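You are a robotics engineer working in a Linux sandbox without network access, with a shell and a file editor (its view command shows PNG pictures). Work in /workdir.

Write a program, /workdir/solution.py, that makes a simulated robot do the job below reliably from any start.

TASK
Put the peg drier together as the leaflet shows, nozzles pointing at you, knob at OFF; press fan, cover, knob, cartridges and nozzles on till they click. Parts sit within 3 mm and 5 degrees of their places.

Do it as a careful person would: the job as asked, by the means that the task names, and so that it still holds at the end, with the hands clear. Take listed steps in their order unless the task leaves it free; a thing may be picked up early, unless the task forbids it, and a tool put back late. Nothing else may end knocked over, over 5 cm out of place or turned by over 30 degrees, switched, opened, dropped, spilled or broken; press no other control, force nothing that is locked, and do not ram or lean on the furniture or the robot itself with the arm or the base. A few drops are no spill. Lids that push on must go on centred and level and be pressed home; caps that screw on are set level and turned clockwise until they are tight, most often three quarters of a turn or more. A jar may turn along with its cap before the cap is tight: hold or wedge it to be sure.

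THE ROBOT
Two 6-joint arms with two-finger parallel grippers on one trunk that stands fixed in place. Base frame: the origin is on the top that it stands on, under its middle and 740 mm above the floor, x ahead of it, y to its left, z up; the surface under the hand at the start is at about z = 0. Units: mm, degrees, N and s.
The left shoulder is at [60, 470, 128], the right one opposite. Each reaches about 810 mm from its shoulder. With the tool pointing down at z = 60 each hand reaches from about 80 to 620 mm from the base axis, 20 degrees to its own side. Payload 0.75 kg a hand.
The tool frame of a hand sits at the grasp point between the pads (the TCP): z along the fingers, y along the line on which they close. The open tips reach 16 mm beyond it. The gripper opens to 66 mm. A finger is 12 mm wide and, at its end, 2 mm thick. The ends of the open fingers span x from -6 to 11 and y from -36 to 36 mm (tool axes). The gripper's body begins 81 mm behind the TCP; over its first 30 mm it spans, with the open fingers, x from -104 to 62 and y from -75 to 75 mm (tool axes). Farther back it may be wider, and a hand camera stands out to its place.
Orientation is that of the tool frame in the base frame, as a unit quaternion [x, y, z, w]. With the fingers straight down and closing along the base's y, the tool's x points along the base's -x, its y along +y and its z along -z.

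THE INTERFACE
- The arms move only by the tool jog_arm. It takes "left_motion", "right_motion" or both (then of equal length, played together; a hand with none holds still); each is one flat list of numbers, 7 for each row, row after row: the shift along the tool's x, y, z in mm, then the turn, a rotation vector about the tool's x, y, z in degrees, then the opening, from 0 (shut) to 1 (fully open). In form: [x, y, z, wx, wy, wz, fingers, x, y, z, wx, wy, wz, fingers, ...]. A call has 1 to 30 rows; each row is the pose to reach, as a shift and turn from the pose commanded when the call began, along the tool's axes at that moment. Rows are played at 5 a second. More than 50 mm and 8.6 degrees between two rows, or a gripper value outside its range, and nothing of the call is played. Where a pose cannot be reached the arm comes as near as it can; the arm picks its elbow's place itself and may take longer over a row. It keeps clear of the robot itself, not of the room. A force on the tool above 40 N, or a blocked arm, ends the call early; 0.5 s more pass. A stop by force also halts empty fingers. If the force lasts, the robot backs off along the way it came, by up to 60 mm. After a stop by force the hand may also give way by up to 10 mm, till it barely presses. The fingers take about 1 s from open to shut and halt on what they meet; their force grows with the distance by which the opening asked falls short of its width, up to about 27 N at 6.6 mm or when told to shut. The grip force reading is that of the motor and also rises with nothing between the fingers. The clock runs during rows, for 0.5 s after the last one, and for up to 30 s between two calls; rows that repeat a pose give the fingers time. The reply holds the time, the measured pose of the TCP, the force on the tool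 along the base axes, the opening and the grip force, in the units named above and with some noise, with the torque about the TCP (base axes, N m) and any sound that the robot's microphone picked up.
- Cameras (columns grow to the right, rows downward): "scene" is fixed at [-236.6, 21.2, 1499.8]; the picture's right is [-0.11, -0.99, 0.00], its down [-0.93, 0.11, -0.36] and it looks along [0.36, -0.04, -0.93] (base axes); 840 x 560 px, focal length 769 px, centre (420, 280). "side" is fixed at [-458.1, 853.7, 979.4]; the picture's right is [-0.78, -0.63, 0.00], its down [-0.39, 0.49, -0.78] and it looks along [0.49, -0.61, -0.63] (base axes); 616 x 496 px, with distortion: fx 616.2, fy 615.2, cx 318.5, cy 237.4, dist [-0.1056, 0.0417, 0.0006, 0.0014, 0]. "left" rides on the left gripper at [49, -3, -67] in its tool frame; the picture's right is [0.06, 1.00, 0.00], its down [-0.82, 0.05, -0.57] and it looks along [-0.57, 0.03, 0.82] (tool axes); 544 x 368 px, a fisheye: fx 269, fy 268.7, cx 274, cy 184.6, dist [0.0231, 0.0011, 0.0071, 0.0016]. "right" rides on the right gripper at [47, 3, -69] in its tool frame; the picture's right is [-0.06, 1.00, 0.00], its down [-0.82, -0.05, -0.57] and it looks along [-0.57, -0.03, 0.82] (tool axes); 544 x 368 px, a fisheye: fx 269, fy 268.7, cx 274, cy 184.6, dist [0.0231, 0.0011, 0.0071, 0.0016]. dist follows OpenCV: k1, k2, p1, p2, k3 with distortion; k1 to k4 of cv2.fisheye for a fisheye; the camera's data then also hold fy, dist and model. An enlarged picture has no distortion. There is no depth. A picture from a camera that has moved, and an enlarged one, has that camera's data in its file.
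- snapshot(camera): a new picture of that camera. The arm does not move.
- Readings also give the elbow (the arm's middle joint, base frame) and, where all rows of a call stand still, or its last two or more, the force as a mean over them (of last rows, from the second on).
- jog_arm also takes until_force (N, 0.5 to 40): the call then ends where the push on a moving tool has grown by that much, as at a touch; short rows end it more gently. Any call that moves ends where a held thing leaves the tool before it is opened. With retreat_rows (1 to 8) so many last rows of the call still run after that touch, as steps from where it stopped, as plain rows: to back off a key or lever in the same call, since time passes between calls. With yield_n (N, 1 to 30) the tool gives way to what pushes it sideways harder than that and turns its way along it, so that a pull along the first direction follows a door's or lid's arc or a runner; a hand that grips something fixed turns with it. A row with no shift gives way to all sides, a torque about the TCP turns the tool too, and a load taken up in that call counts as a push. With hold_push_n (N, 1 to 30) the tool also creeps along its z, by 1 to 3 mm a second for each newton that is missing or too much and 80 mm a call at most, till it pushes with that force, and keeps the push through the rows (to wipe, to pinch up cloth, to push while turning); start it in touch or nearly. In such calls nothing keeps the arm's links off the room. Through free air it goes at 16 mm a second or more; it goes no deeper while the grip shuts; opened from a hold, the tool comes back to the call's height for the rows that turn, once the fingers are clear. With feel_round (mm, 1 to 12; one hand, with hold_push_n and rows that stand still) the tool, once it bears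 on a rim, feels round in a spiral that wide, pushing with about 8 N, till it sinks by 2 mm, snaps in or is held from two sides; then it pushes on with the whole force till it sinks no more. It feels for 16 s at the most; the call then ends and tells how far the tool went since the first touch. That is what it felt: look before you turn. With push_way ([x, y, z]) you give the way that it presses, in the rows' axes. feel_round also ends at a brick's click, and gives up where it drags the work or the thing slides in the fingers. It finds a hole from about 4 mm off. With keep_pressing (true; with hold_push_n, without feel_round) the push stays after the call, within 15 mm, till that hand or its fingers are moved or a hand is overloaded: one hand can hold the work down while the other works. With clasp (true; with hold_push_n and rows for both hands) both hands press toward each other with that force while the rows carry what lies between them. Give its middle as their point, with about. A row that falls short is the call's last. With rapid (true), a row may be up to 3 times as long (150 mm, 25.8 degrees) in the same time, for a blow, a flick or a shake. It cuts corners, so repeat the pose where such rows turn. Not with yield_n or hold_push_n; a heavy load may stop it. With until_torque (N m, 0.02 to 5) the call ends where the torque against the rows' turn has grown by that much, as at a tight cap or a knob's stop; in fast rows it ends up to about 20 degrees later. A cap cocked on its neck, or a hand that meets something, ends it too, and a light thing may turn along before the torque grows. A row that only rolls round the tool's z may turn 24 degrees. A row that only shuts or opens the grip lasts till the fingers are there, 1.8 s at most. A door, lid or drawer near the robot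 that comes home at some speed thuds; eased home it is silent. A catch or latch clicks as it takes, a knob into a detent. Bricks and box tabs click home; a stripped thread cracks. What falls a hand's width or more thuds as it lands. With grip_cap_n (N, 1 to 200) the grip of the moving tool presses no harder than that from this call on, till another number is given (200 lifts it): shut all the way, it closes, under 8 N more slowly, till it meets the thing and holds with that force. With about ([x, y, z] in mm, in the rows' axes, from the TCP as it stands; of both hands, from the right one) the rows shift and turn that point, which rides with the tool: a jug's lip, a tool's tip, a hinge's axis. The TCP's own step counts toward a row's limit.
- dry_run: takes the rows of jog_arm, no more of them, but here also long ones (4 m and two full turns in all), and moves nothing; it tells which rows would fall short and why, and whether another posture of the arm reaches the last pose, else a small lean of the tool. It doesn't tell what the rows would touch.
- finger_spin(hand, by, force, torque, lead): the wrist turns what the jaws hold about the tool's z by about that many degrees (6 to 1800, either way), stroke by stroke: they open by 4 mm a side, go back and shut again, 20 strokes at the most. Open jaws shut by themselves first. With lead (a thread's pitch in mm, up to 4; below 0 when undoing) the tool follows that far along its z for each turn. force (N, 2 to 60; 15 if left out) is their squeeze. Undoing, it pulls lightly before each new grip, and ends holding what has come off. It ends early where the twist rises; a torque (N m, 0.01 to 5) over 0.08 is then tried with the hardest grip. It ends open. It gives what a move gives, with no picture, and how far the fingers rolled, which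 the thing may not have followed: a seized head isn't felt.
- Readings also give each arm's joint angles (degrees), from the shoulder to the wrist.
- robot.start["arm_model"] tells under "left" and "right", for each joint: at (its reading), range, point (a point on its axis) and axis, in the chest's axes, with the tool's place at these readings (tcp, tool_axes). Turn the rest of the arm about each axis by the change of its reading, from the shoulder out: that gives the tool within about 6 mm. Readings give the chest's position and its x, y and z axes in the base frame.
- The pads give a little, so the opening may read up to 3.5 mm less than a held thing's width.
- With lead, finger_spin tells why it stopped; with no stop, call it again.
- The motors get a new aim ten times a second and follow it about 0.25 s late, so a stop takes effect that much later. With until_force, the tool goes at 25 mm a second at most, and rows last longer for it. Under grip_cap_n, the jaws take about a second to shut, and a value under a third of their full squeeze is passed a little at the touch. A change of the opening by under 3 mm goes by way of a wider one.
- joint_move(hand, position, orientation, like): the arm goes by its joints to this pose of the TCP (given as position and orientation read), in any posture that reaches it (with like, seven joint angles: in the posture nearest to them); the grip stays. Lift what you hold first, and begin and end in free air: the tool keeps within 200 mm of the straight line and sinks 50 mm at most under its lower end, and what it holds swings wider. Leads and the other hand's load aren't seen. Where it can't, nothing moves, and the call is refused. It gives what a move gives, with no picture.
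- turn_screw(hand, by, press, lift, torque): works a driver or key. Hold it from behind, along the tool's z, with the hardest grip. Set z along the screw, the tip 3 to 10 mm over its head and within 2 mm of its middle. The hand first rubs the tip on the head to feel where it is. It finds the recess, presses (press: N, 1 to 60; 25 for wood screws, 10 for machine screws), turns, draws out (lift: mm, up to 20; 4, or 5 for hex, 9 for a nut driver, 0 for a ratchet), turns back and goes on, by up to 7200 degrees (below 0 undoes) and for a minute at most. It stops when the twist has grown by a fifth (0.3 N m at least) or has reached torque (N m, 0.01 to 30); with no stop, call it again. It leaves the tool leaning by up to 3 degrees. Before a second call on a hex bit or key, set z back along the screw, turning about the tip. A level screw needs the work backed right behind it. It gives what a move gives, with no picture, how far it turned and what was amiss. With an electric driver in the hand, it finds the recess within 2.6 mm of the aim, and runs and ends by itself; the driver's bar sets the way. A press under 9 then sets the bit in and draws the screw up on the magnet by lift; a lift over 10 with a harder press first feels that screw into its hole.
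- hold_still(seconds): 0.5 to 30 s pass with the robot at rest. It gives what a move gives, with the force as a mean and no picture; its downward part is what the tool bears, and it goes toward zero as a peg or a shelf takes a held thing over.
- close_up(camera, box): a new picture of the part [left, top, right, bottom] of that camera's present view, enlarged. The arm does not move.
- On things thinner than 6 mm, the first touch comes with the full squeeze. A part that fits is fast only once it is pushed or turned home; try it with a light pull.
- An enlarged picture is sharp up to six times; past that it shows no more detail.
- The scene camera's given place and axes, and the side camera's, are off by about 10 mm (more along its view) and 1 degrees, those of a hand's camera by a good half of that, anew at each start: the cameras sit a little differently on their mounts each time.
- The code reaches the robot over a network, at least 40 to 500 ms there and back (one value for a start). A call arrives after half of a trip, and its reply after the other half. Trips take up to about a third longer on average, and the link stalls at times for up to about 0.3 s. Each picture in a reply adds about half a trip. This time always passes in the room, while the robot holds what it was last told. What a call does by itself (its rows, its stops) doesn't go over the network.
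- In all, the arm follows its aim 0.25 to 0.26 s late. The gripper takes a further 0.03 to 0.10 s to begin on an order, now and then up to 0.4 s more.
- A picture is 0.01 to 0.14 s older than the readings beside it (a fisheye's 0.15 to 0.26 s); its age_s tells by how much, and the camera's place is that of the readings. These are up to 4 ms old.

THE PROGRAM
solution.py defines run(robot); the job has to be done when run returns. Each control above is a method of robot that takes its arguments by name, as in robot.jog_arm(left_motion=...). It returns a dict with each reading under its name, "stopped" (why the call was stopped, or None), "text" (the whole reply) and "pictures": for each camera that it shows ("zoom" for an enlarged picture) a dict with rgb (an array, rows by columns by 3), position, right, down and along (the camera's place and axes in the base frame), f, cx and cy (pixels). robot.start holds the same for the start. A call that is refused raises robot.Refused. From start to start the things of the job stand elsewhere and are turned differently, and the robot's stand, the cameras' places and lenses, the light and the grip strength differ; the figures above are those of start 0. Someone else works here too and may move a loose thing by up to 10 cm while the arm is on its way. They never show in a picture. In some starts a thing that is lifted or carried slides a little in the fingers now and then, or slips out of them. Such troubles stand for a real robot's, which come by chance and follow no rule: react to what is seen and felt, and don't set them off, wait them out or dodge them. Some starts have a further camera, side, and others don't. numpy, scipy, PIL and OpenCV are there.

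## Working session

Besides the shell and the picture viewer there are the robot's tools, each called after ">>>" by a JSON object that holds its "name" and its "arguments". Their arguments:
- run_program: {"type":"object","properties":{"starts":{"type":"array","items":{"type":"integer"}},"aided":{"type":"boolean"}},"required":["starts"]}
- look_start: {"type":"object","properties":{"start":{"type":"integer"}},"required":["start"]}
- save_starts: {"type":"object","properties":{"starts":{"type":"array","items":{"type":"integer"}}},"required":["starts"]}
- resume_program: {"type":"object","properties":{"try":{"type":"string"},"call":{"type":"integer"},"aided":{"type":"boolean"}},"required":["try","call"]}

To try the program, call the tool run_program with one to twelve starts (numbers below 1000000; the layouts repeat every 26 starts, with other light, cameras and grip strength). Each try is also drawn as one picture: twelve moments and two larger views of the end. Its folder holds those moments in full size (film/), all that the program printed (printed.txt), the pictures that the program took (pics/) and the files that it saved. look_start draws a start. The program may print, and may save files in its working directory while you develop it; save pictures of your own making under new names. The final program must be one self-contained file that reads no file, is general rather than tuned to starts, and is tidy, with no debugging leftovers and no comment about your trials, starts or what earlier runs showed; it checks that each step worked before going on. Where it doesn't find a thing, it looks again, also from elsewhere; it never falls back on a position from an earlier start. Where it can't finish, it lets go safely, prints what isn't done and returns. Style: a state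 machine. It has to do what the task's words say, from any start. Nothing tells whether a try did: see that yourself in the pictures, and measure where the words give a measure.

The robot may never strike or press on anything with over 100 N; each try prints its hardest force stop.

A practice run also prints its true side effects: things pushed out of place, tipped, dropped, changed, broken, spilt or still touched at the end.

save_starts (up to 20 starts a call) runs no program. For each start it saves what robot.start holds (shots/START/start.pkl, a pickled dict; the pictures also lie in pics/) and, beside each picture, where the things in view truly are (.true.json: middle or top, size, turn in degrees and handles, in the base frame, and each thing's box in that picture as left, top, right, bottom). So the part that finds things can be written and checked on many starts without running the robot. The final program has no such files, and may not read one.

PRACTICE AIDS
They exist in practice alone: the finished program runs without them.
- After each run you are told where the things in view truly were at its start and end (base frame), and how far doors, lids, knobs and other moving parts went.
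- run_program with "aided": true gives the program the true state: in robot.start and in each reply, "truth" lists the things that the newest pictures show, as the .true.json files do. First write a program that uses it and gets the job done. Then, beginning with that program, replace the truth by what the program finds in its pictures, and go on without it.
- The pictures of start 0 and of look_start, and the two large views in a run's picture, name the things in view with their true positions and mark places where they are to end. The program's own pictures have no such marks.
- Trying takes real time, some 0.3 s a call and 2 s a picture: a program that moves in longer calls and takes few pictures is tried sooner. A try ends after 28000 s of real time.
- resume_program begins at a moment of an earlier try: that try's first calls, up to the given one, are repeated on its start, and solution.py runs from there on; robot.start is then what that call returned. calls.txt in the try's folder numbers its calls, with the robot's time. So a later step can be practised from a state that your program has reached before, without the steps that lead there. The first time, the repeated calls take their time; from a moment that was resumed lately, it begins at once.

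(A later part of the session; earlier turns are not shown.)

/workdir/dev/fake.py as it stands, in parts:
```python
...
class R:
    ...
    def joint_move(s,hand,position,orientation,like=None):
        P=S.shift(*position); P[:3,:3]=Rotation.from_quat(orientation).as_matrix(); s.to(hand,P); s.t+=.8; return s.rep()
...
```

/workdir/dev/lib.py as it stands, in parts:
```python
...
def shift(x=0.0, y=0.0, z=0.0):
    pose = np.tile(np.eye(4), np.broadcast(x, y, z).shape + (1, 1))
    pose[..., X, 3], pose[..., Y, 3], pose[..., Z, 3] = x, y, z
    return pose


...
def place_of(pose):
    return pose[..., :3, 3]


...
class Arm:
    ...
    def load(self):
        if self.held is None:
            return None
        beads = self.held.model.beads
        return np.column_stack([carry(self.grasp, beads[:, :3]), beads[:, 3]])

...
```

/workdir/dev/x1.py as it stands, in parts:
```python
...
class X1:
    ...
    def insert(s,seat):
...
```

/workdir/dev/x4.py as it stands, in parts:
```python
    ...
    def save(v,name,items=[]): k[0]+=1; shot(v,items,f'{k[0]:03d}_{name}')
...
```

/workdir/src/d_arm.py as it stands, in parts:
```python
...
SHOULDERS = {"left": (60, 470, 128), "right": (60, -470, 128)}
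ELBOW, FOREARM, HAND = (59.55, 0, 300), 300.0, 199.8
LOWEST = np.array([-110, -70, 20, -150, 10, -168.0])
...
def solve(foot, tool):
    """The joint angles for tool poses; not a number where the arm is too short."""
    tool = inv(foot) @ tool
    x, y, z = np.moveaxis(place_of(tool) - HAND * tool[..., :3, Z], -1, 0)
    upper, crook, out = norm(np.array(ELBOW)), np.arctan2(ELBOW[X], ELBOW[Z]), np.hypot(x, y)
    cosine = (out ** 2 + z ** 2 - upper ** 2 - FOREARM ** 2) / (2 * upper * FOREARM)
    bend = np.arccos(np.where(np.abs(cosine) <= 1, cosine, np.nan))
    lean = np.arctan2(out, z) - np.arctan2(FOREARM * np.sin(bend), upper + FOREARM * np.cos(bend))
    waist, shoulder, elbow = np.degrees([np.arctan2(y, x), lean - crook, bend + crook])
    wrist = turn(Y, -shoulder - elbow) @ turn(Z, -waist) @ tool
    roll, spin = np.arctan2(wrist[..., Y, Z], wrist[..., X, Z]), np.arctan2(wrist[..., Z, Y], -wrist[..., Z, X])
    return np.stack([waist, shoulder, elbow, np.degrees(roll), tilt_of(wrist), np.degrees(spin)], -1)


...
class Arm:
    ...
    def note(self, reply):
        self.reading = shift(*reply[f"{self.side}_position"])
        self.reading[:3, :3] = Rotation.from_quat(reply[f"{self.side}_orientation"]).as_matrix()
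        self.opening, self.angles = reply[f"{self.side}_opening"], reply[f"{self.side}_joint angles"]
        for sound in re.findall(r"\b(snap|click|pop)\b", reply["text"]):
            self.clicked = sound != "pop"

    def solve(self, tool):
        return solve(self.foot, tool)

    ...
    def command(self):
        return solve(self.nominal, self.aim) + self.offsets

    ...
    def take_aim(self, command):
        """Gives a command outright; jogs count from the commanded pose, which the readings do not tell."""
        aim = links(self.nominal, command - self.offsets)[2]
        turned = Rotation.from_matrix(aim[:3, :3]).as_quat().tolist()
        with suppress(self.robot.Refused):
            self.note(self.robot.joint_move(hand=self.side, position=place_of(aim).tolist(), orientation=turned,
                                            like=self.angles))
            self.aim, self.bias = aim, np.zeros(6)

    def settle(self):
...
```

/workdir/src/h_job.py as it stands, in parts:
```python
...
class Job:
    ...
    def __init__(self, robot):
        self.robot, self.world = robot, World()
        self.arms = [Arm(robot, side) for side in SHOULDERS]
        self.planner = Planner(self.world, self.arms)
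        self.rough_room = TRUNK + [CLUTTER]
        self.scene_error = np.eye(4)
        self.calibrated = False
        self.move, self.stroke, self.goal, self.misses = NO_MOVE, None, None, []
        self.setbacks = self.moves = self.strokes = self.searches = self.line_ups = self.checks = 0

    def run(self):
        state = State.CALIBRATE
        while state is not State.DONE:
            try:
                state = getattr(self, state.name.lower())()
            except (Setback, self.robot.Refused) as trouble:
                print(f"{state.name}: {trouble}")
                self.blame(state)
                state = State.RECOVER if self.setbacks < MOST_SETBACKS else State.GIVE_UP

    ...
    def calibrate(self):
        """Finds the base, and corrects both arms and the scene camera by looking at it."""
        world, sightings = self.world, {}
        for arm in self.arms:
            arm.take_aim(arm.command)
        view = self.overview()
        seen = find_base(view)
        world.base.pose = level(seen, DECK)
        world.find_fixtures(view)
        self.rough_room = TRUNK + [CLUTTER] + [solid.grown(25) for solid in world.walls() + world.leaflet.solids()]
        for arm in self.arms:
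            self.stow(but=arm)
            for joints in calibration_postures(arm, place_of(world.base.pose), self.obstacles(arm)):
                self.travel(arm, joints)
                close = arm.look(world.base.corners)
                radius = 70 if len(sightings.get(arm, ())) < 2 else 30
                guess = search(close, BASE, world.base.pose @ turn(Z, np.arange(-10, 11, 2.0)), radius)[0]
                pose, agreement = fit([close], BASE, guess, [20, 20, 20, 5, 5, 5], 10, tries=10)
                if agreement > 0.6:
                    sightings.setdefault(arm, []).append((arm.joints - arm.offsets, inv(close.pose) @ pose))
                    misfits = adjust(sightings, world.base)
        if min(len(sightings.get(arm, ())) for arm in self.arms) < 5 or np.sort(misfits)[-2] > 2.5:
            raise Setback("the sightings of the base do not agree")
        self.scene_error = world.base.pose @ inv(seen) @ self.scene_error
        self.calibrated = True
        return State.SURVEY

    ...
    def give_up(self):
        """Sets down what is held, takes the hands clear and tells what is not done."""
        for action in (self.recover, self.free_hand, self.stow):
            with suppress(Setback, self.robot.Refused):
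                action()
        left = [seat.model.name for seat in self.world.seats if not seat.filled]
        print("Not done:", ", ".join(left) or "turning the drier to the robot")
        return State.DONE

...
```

```bash
cd /workdir && export OMP_NUM_THREADS=1 && cat dev/endstat.py | head -40; ls runs/027_start208 runs/027_start208/film; python - <<'E'
from PIL import Image
import glob
ims=[]
for n in (208,210,211,212,213,215,218,225,228,232):
    im=Image.open(f'/workdir/runs/027_start{n}/film.png'); print(n,im.size)
    im=Image.open(sorted(glob.glob(f'/workdir/runs/027_start{n}/film/*.png'))[-1]); print(im.size)
E
```

```text
"""aided runs: true pose of each part relative to the true base at its last check (from calls.pkl truth)"""
import sys,glob; sys.path.insert(0,'/workdir/dev')
from calls import *
NAMES={'peg drier base':BASE,'air filter':FILTER,'drip tray':TRAY,'riser tube':TUBE,'fan wheel':FAN,'filter cover':COVER,'timer knob':KNOB,'scent cartridge':CARTRIDGE,'air nozzle':NOZZLE}
seats=[s for st in leaflet_steps() for s in st]; out={}
for d in sorted(sum((glob.glob(f'/workdir/runs/{r}_start*') for r in sys.argv[1:]),[])):
    rows=load(d.split('/')[-1]); B=None; last={}
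    for r in rows:
        T=r['reply'].get('truth') or []
        for t in T:
            if NAMES.get(t['name']) is BASE: B=shift(*t['centre'][:2],DECK)@turn(Z,t['yaw'])
        if B is None or r['state']!='check' or r['name']!='close_up': continue
        for t in T:
            m=NAMES.get(t['name'])
            for i,s in enumerate(seats):
                if s.model is m and norm(place_of(B@s.pose)-place_of(r['goal']))<12:
                    e=carry(inv(B@s.pose),[t['centre']])[0]-m.middle
                    if norm(e)<15: last[i]=(d.split('/')[-1],r['n'],e,wrap(t['yaw']-yaw_of(B)),t['tilt'])
    for i,v in last.items(): out.setdefault(seats[i].model.name,[]).append(v)
for k,v in out.items():
    e=np.array([x[2] for x in v]); t=np.array([x[4] for x in v]); med=np.median(e,0)
    print(k,len(v),'median',med,'dist top',np.sort(norm(e-med))[-5:],'tilts',np.bincount(t.astype(int)))
    for x in v:
        if norm(x[2]-med)>2.2 or x[4]>=3: print('    ',*x)
runs/027_start208:
calls.txt
film
film.png
pics
printed.txt
solution.py

runs/027_start208/film:
00_0s.png
01_44s.png
02_85s.png
03_170s.png
04_238s.png
05_331s.png
06_459s.png
07_628s.png
08_824s.png
09_1013s.png
10_1182s.png
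11_1334s.png
208 (1280, 1000)
(640, 400)
210 (1280, 1000)
(640, 400)
211 (1280, 1000)
(640, 400)
212 (1280, 1000)
(640, 400)
213 (1280, 1000)
(640, 400)
215 (1280, 1000)
(640, 400)
218 (1280, 1000)
(640, 400)
225 (1280, 1000)
(640, 400)
228 (1280, 1000)
(640, 400)
232 (1280, 1000)
(640, 400)
```

```bash
cd /workdir && export OMP_NUM_THREADS=1 && python - <<'E'
import pickle,glob,numpy as np
for d in sorted(glob.glob('runs/026_start*')):
    rows=[]
    with open(d+'/calls.pkl','rb') as f:
        while True:
            try: rows.append(pickle.load(f))
            except EOFError: break
    out=[]
    for h in('left','right'):
        e=[(r['reply'][h+'_joint angles'][3],r['state'],r['n']) for r in rows[4:] if h+'_joint angles' in r['reply']]
        out.append(min(e))
    print(d,out)
E
```

```text
runs/026_start138 [(36.2, 'plan', 359), (29.7, 'search', 75)]
runs/026_start142 [(35.8, 'calibrate', 24), (37.4, 'survey', 59)]
runs/026_start145 [(34.7, 'calibrate', 28), (29.9, 'search', 76)]
runs/026_start146 [(36.4, 'plan', 427), (30.0, 'search', 76)]
runs/026_start147 [(29.0, 'check', 324), (30.8, 'search', 80)]
runs/026_start150 [(37.6, 'plan', 560), (29.5, 'search', 75)]
runs/026_start154 [(26.4, 'search', 80), (34.6, 'calibrate', 51)]
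runs/026_start162 [(35.7, 'calibrate', 5), (32.4, 'calibrate', 58)]
runs/026_start163 [(37.0, 'plan', 568), (34.2, 'calibrate', 47)]
runs/026_start175 [(33.3, 'calibrate', 31), (33.1, 'calibrate', 44)]
runs/026_start178 [(37.4, 'approach', 280), (30.6, 'examine', 246)]
runs/026_start179 [(34.0, 'calibrate', 24), (35.9, 'calibrate', 40)]
```

```bash
cd /workdir && export OMP_NUM_THREADS=1 && cat > dev/ends.py <<'E'
"""sheet of the large end view of each try: python dev/ends.py RUN"""
import sys,glob
from PIL import Image,ImageDraw
ds=[d for d in sorted(glob.glob(f'/workdir/runs/{sys.argv[1]}_start*')) if glob.glob(d+'/film/*.png') and (len(sys.argv)<3 or d.split('start')[-1] in sys.argv[2:])]
W=Image.new('RGB',(600*3,400*((len(ds)+2)//3)))
for i,d in enumerate(ds):
    im=Image.open(sorted(glob.glob(d+'/film/*.png'))[-1]).convert('RGB').crop((20,0,620,400)); ImageDraw.Draw(im).text((5,5),d.split('/')[-1],fill='yellow')
    W.paste(im,(600*(i%3),400*(i//3)))
W.save(f'/workdir/v/ends_{sys.argv[1]}.png'); print(W.size)
E
python dev/ends.py 027 208 210 211 212 213 215 218 225 228 232
```

```text
(1800, 1600)
```

View /workdir/v/ends_027.png

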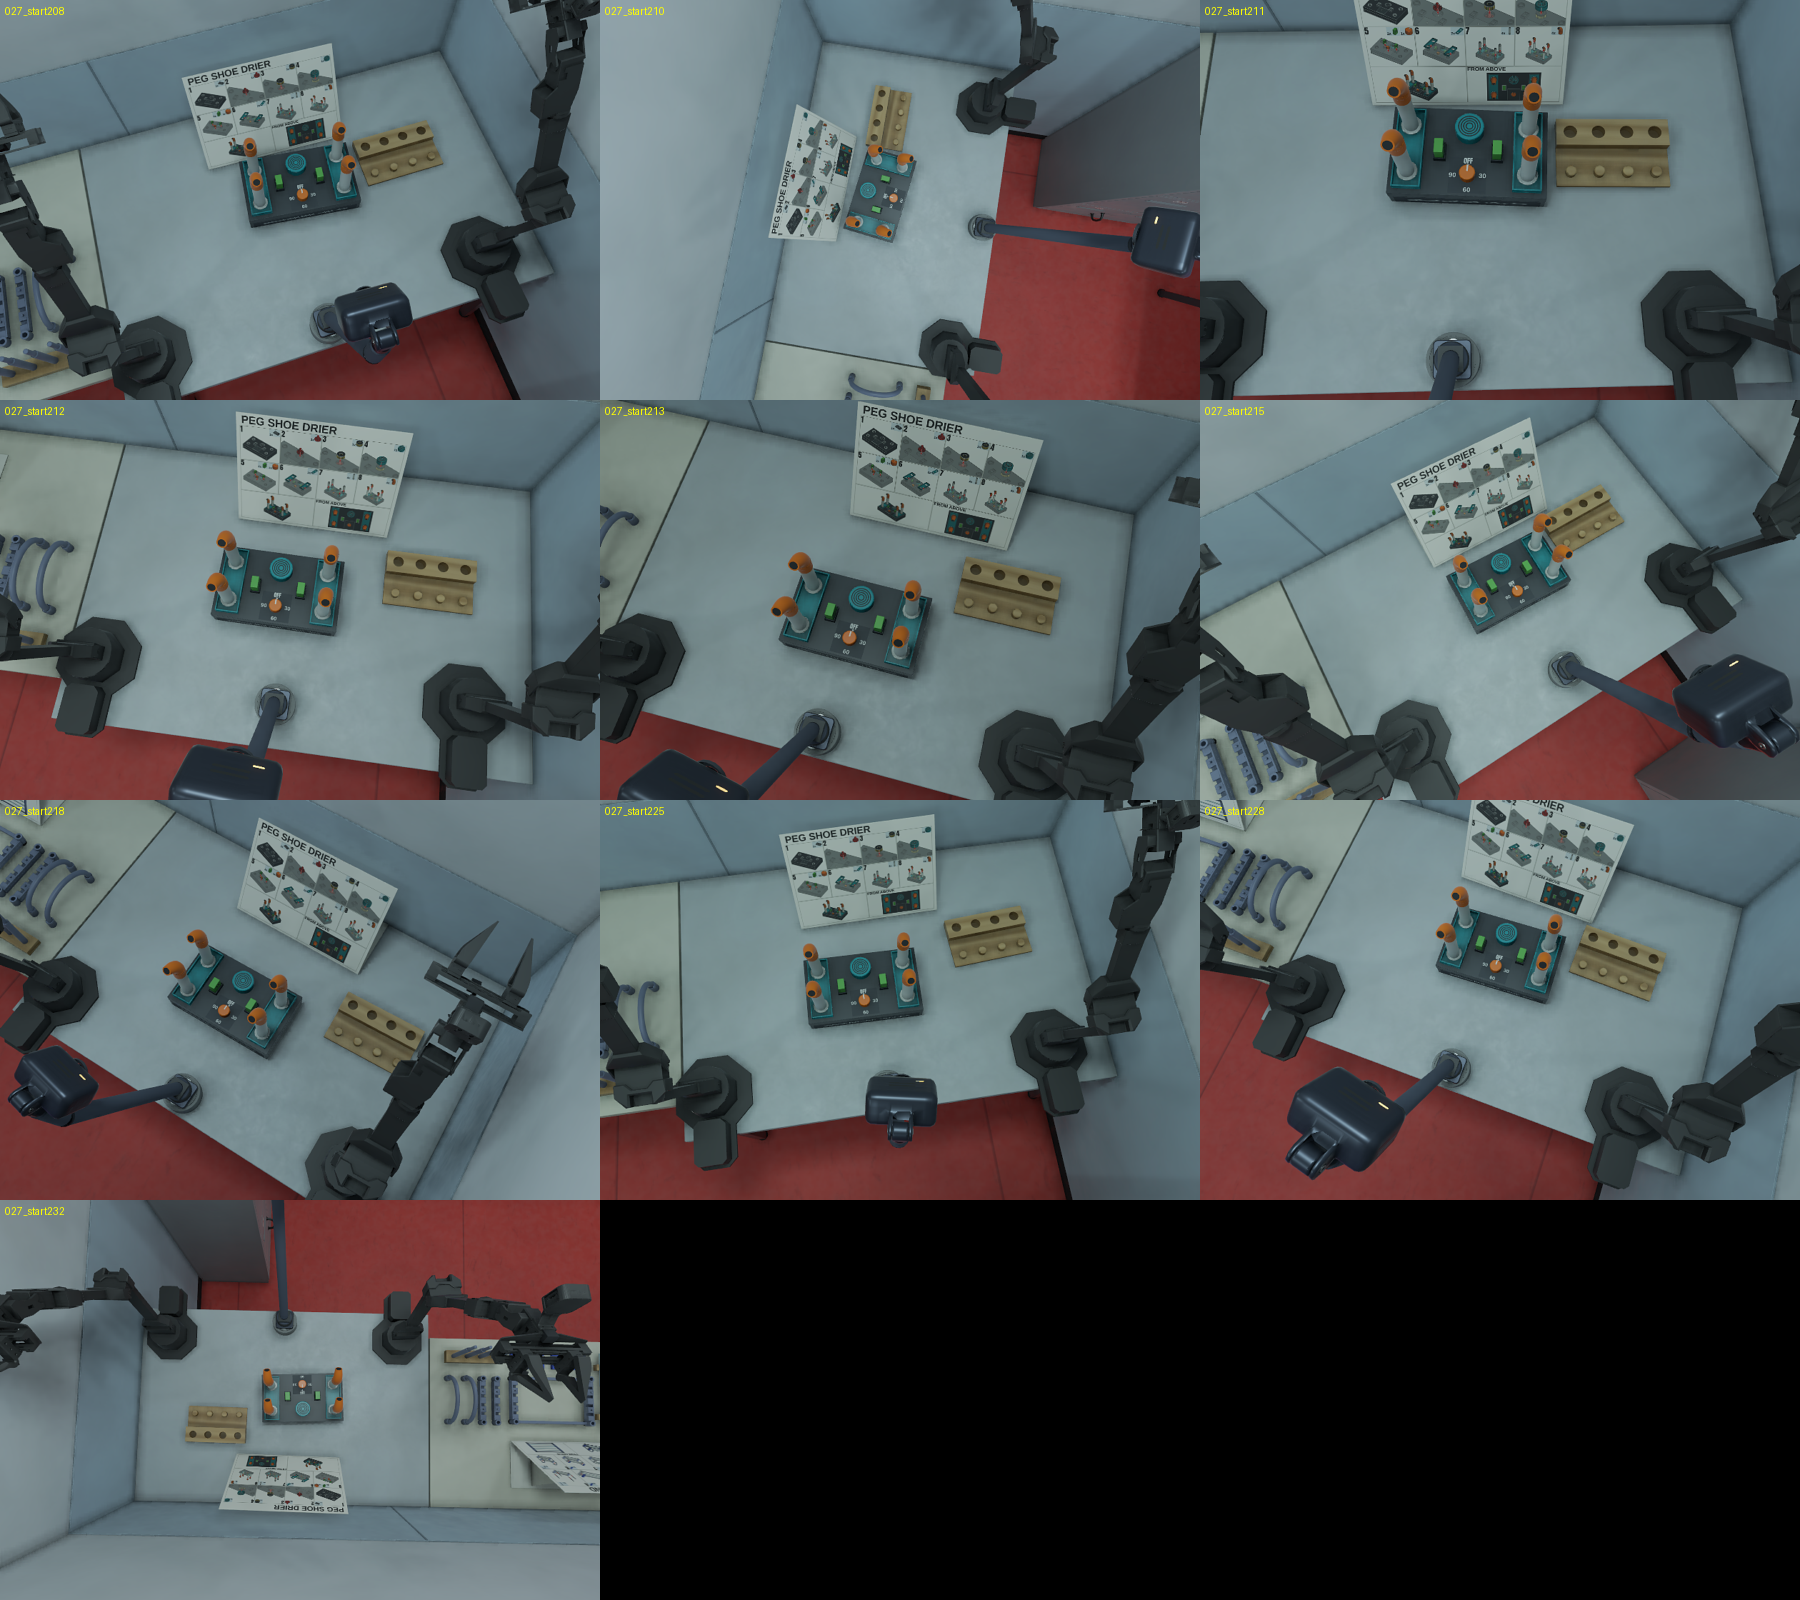

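```bash
cd /workdir && export OMP_NUM_THREADS=1 && python - <<'E'
import sys; sys.path.insert(0,'/workdir/dev'); from ed import sub
sub('src/d_arm.py','bend = np.arccos(np.where(np.abs(cosine) <= 1, cosine, np.nan))','bend = np.arccos(np.where(np.abs(cosine) < 1.01, cosine.clip(-1, 1), np.nan))')
sub('src/d_arm.py','''        self.opening, self.angles = reply[f"{self.side}_opening"], reply[f"{self.side}_joint angles"]''','''        self.opening = reply[f"{self.side}_opening"]''')
sub('src/d_arm.py','''        turned = Rotation.from_matrix(aim[:3, :3]).as_quat().tolist()
        with suppress(self.robot.Refused):
            self.note(self.robot.joint_move(hand=self.side, position=place_of(aim).tolist(), orientation=turned,
                                            like=self.angles))
            self.aim, self.bias = aim, np.zeros(6)
''','''        place, turned = place_of(aim).tolist(), Rotation.from_matrix(aim[:3, :3]).as_quat().tolist()
        like = np.insert((command - self.offsets) * SENSES[self.side], 2, 0).tolist()
        with suppress(self.robot.Refused):
            self.note(self.robot.joint_move(hand=self.side, position=place, orientation=turned, like=like))
            self.aim, self.bias = aim, np.zeros(6)

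    def take_command(self):
        """Gives the first command; an elbow that is nearly straight, or past it, is bent the usual way."""
        self.take_aim(self.command + max(35 - self.command[2], 0) * np.array([0, -0.7, 1, 0, -0.3, 0]))
''')
sub('src/d_arm.py','''ELBOW, FOREARM, HAND =''','''SENSES = {"left": (-1, 1, 1, -1, 1, -1), "right": (1, 1, 1, 1, 1, 1)}
ELBOW, FOREARM, HAND =''')
sub('src/h_job.py','arm.take_aim(arm.command)','arm.take_command()')
sub('src/h_job.py','''        self.calibrated = False
''','''        self.calibrated, self.troubles = False, (Setback, robot.Refused, ValueError)
''')
sub('src/h_job.py','except (Setback, self.robot.Refused) as trouble:','except self.troubles as trouble:')
sub('src/h_job.py','with suppress(Setback, self.robot.Refused):\n                action()','with suppress(*self.troubles):\n                action()')
E
grep -n "\.angles" src/*.py; python build.py dev; python - <<'E'
import sys,pickle,numpy as np
sys.path.insert(0,'/workdir/dev'); import lib as S
from scipy.spatial.transform import Rotation
rows=[]
with open('/workdir/runs/026_start147/calls.pkl','rb') as f:
    while True:
        try: rows.append(pickle.load(f))
        except EOFError: break
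for h in S.SHOULDERS:
    e=[]
    for r in rows:
        r=r['reply']
        if h+'_position' in r:
            P=S.shift(*r[h+'_position']); P[:3,:3]=Rotation.from_quat(r[h+'_orientation']).as_matrix()
            e.append(np.insert(S.solve(S.shift(*S.SHOULDERS[h]),P)*S.SENSES[h],2,0)-r[h+'_joint angles'])
    print(h,np.abs(e).max(0).round(2))
E
```

```text
left [0.36 0.28 0.   0.66 0.71 0.37 0.45]
right [0.25 0.19 0.   0.4  0.66 0.39 0.39]
```

>>> {"name": "save_starts", "arguments": {"starts": [312,314,315,316,317,318,319,320,321,322,323,324,326,327,328,329,330,331,332,333]}}

```text
shots/312: start.pkl, pics/000_scene.true.json, pics/000_right.true.json, pics/000_left.true.json, pics/000_side.true.json
shots/314: start.pkl, pics/000_scene.true.json, pics/000_right.true.json, pics/000_left.true.json, pics/000_side.true.json
shots/315: start.pkl, pics/000_scene.true.json, pics/000_right.true.json, pics/000_left.true.json, pics/000_side.true.json
shots/316: start.pkl, pics/000_scene.true.json, pics/000_right.true.json, pics/000_left.true.json, pics/000_side.true.json
shots/317: start.pkl, pics/000_scene.true.json, pics/000_right.true.json, pics/000_left.true.json, pics/000_side.true.json
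shots/318: start.pkl, pics/000_scene.true.json, pics/000_right.true.json, pics/000_left.true.json, pics/000_side.true.json
shots/319: start.pkl, pics/000_scene.true.json, pics/000_right.true.json, pics/000_left.true.json, pics/000_side.true.json
shots/320: start.pkl, pics/000_scene.true.json, pics/000_right.true.json, pics/000_left.true.json, pics/000_side.true.json
shots/321: start.pkl, pics/000_scene.true.json, pics/000_right.true.json, pics/000_left.true.json, pics/000_side.true.json
shots/322: start.pkl, pics/000_scene.true.json, pics/000_right.true.json, pics/000_left.true.json, pics/000_side.true.json
shots/323: start.pkl, pics/000_scene.true.json, pics/000_right.true.json, pics/000_left.true.json, pics/000_side.true.json
shots/324: start.pkl, pics/000_scene.true.json, pics/000_right.true.json, pics/000_left.true.json, pics/000_side.true.json
shots/326: start.pkl, pics/000_scene.true.json, pics/000_right.true.json, pics/000_left.true.json, pics/000_side.true.json
shots/327: start.pkl, pics/000_scene.true.json, pics/000_right.true.json, pics/000_left.true.json, pics/000_side.true.json
shots/328: start.pkl, pics/000_scene.true.json, pics/000_right.true.json, pics/000_left.true.json, pics/000_side.true.json
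shots/329: start.pkl, pics/000_scene.true.json, pics/000_right.true.json, pics/000_left.true.json, pics/000_side.true.json
shots/330: start.pkl, pics/000_scene.true.json, pics/000_right.true.json, pics/000_left.true.json, pics/000_side.true.json
shots/331: start.pkl, pics/000_scene.true.json, pics/000_right.true.json, pics/000_left.true.json, pics/000_side.true.json
shots/332: start.pkl, pics/000_scene.true.json, pics/000_right.true.json, pics/000_left.true.json, pics/000_side.true.json
shots/333: start.pkl, pics/000_scene.true.json, pics/000_right.true.json, pics/000_left.true.json, pics/000_side.true.json
```

```bash
cd /workdir && cat > dev/odd.py <<'E'
import json,glob,sys,pickle
for n in sorted((int(p.split('/')[-2]) for p in glob.glob('/workdir/shots/*/start.pkl')),key=lambda n:(n%26,n)):
    if n<int(sys.argv[1]) : continue
    seen={}
    for f in glob.glob(f'/workdir/shots/{n}/pics/*.true.json'):
        d=json.load(open(f)); d=d if isinstance(d,list) else d.get('things',d)
        for t in d: seen[(t['name'],tuple(t['centre']))]=t
    odd=[f"{t['name'].split()[-1]}{tuple(int(v) for v in t['centre'])}t{t['tilt']:.0f}" for t in seen.values() if t.get('tilt',0)>4]
    print(n%26,n,len(seen),' '.join(odd))
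E
python dev/odd.py 0
```

```text
0 0 16 
0 26 16 
0 312 16 
1 1 16 
2 2 16 tube(282, -376, 18)t93 cartridge(310, -457, 9)t90
2 28 16 tube(282, -376, 18)t93 cartridge(311, -457, 9)t90
2 314 16 tube(282, -376, 18)t93 cartridge(311, -457, 9)t90
3 3 16 
3 29 16 
3 315 16 
4 4 16 
4 30 16 
4 316 16 
5 5 16 tube(274, -599, 18)t93 nozzle(289, -294, 23)t107
5 31 16 tube(274, -599, 18)t93 nozzle(289, -293, 23)t107
5 317 16 tube(274, -599, 18)t93 nozzle(289, -293, 23)t107
6 6 16 
6 32 16 
6 318 16 
7 7 16 
7 33 16 
7 319 16 
8 8 16 
8 34 16 
8 320 16 
9 9 16 
9 35 16 
9 321 16 
10 10 16 nozzle(276, -447, 15)t90
10 36 16 nozzle(276, -447, 15)t90
10 322 16 nozzle(276, -447, 15)t90
11 11 16 tube(238, -546, 18)t93
11 37 16 tube(238, -546, 18)t93
11 323 16 tube(238, -546, 18)t93
12 12 16 
12 38 16 
12 324 16 
13 13 16 
13 39 16 
14 14 16 
14 40 16 
14 326 16 
15 15 16 
15 41 16 
15 327 16 
16 16 16 
16 42 16 
16 328 16 
17 17 16 nozzle(287, -317, 15)t90
17 43 16 nozzle(287, -317, 15)t90
17 329 16 nozzle(287, -317, 15)t90
18 18 16 tube(492, -168, 48)t63 nozzle(240, -258, 15)t90
18 44 16 tube(492, -168, 48)t63 nozzle(240, -258, 15)t90
18 226 16 tube(492, -168, 48)t63 nozzle(240, -258, 15)t90
18 330 16 tube(492, -168, 48)t63 nozzle(240, -258, 15)t90
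19 19 16 
19 45 16 
19 331 16 
20 20 16 
20 332 16 
21 21 16 
21 333 16 
22 22 16 tube(324, -484, 18)t93
23 23 16 tube(506, -558, 18)t93 nozzle(208, -242, 15)t90
24 24 16 nozzle(195, -235, 15)t90
25 25 16 tube(298, -213, 18)t93
```

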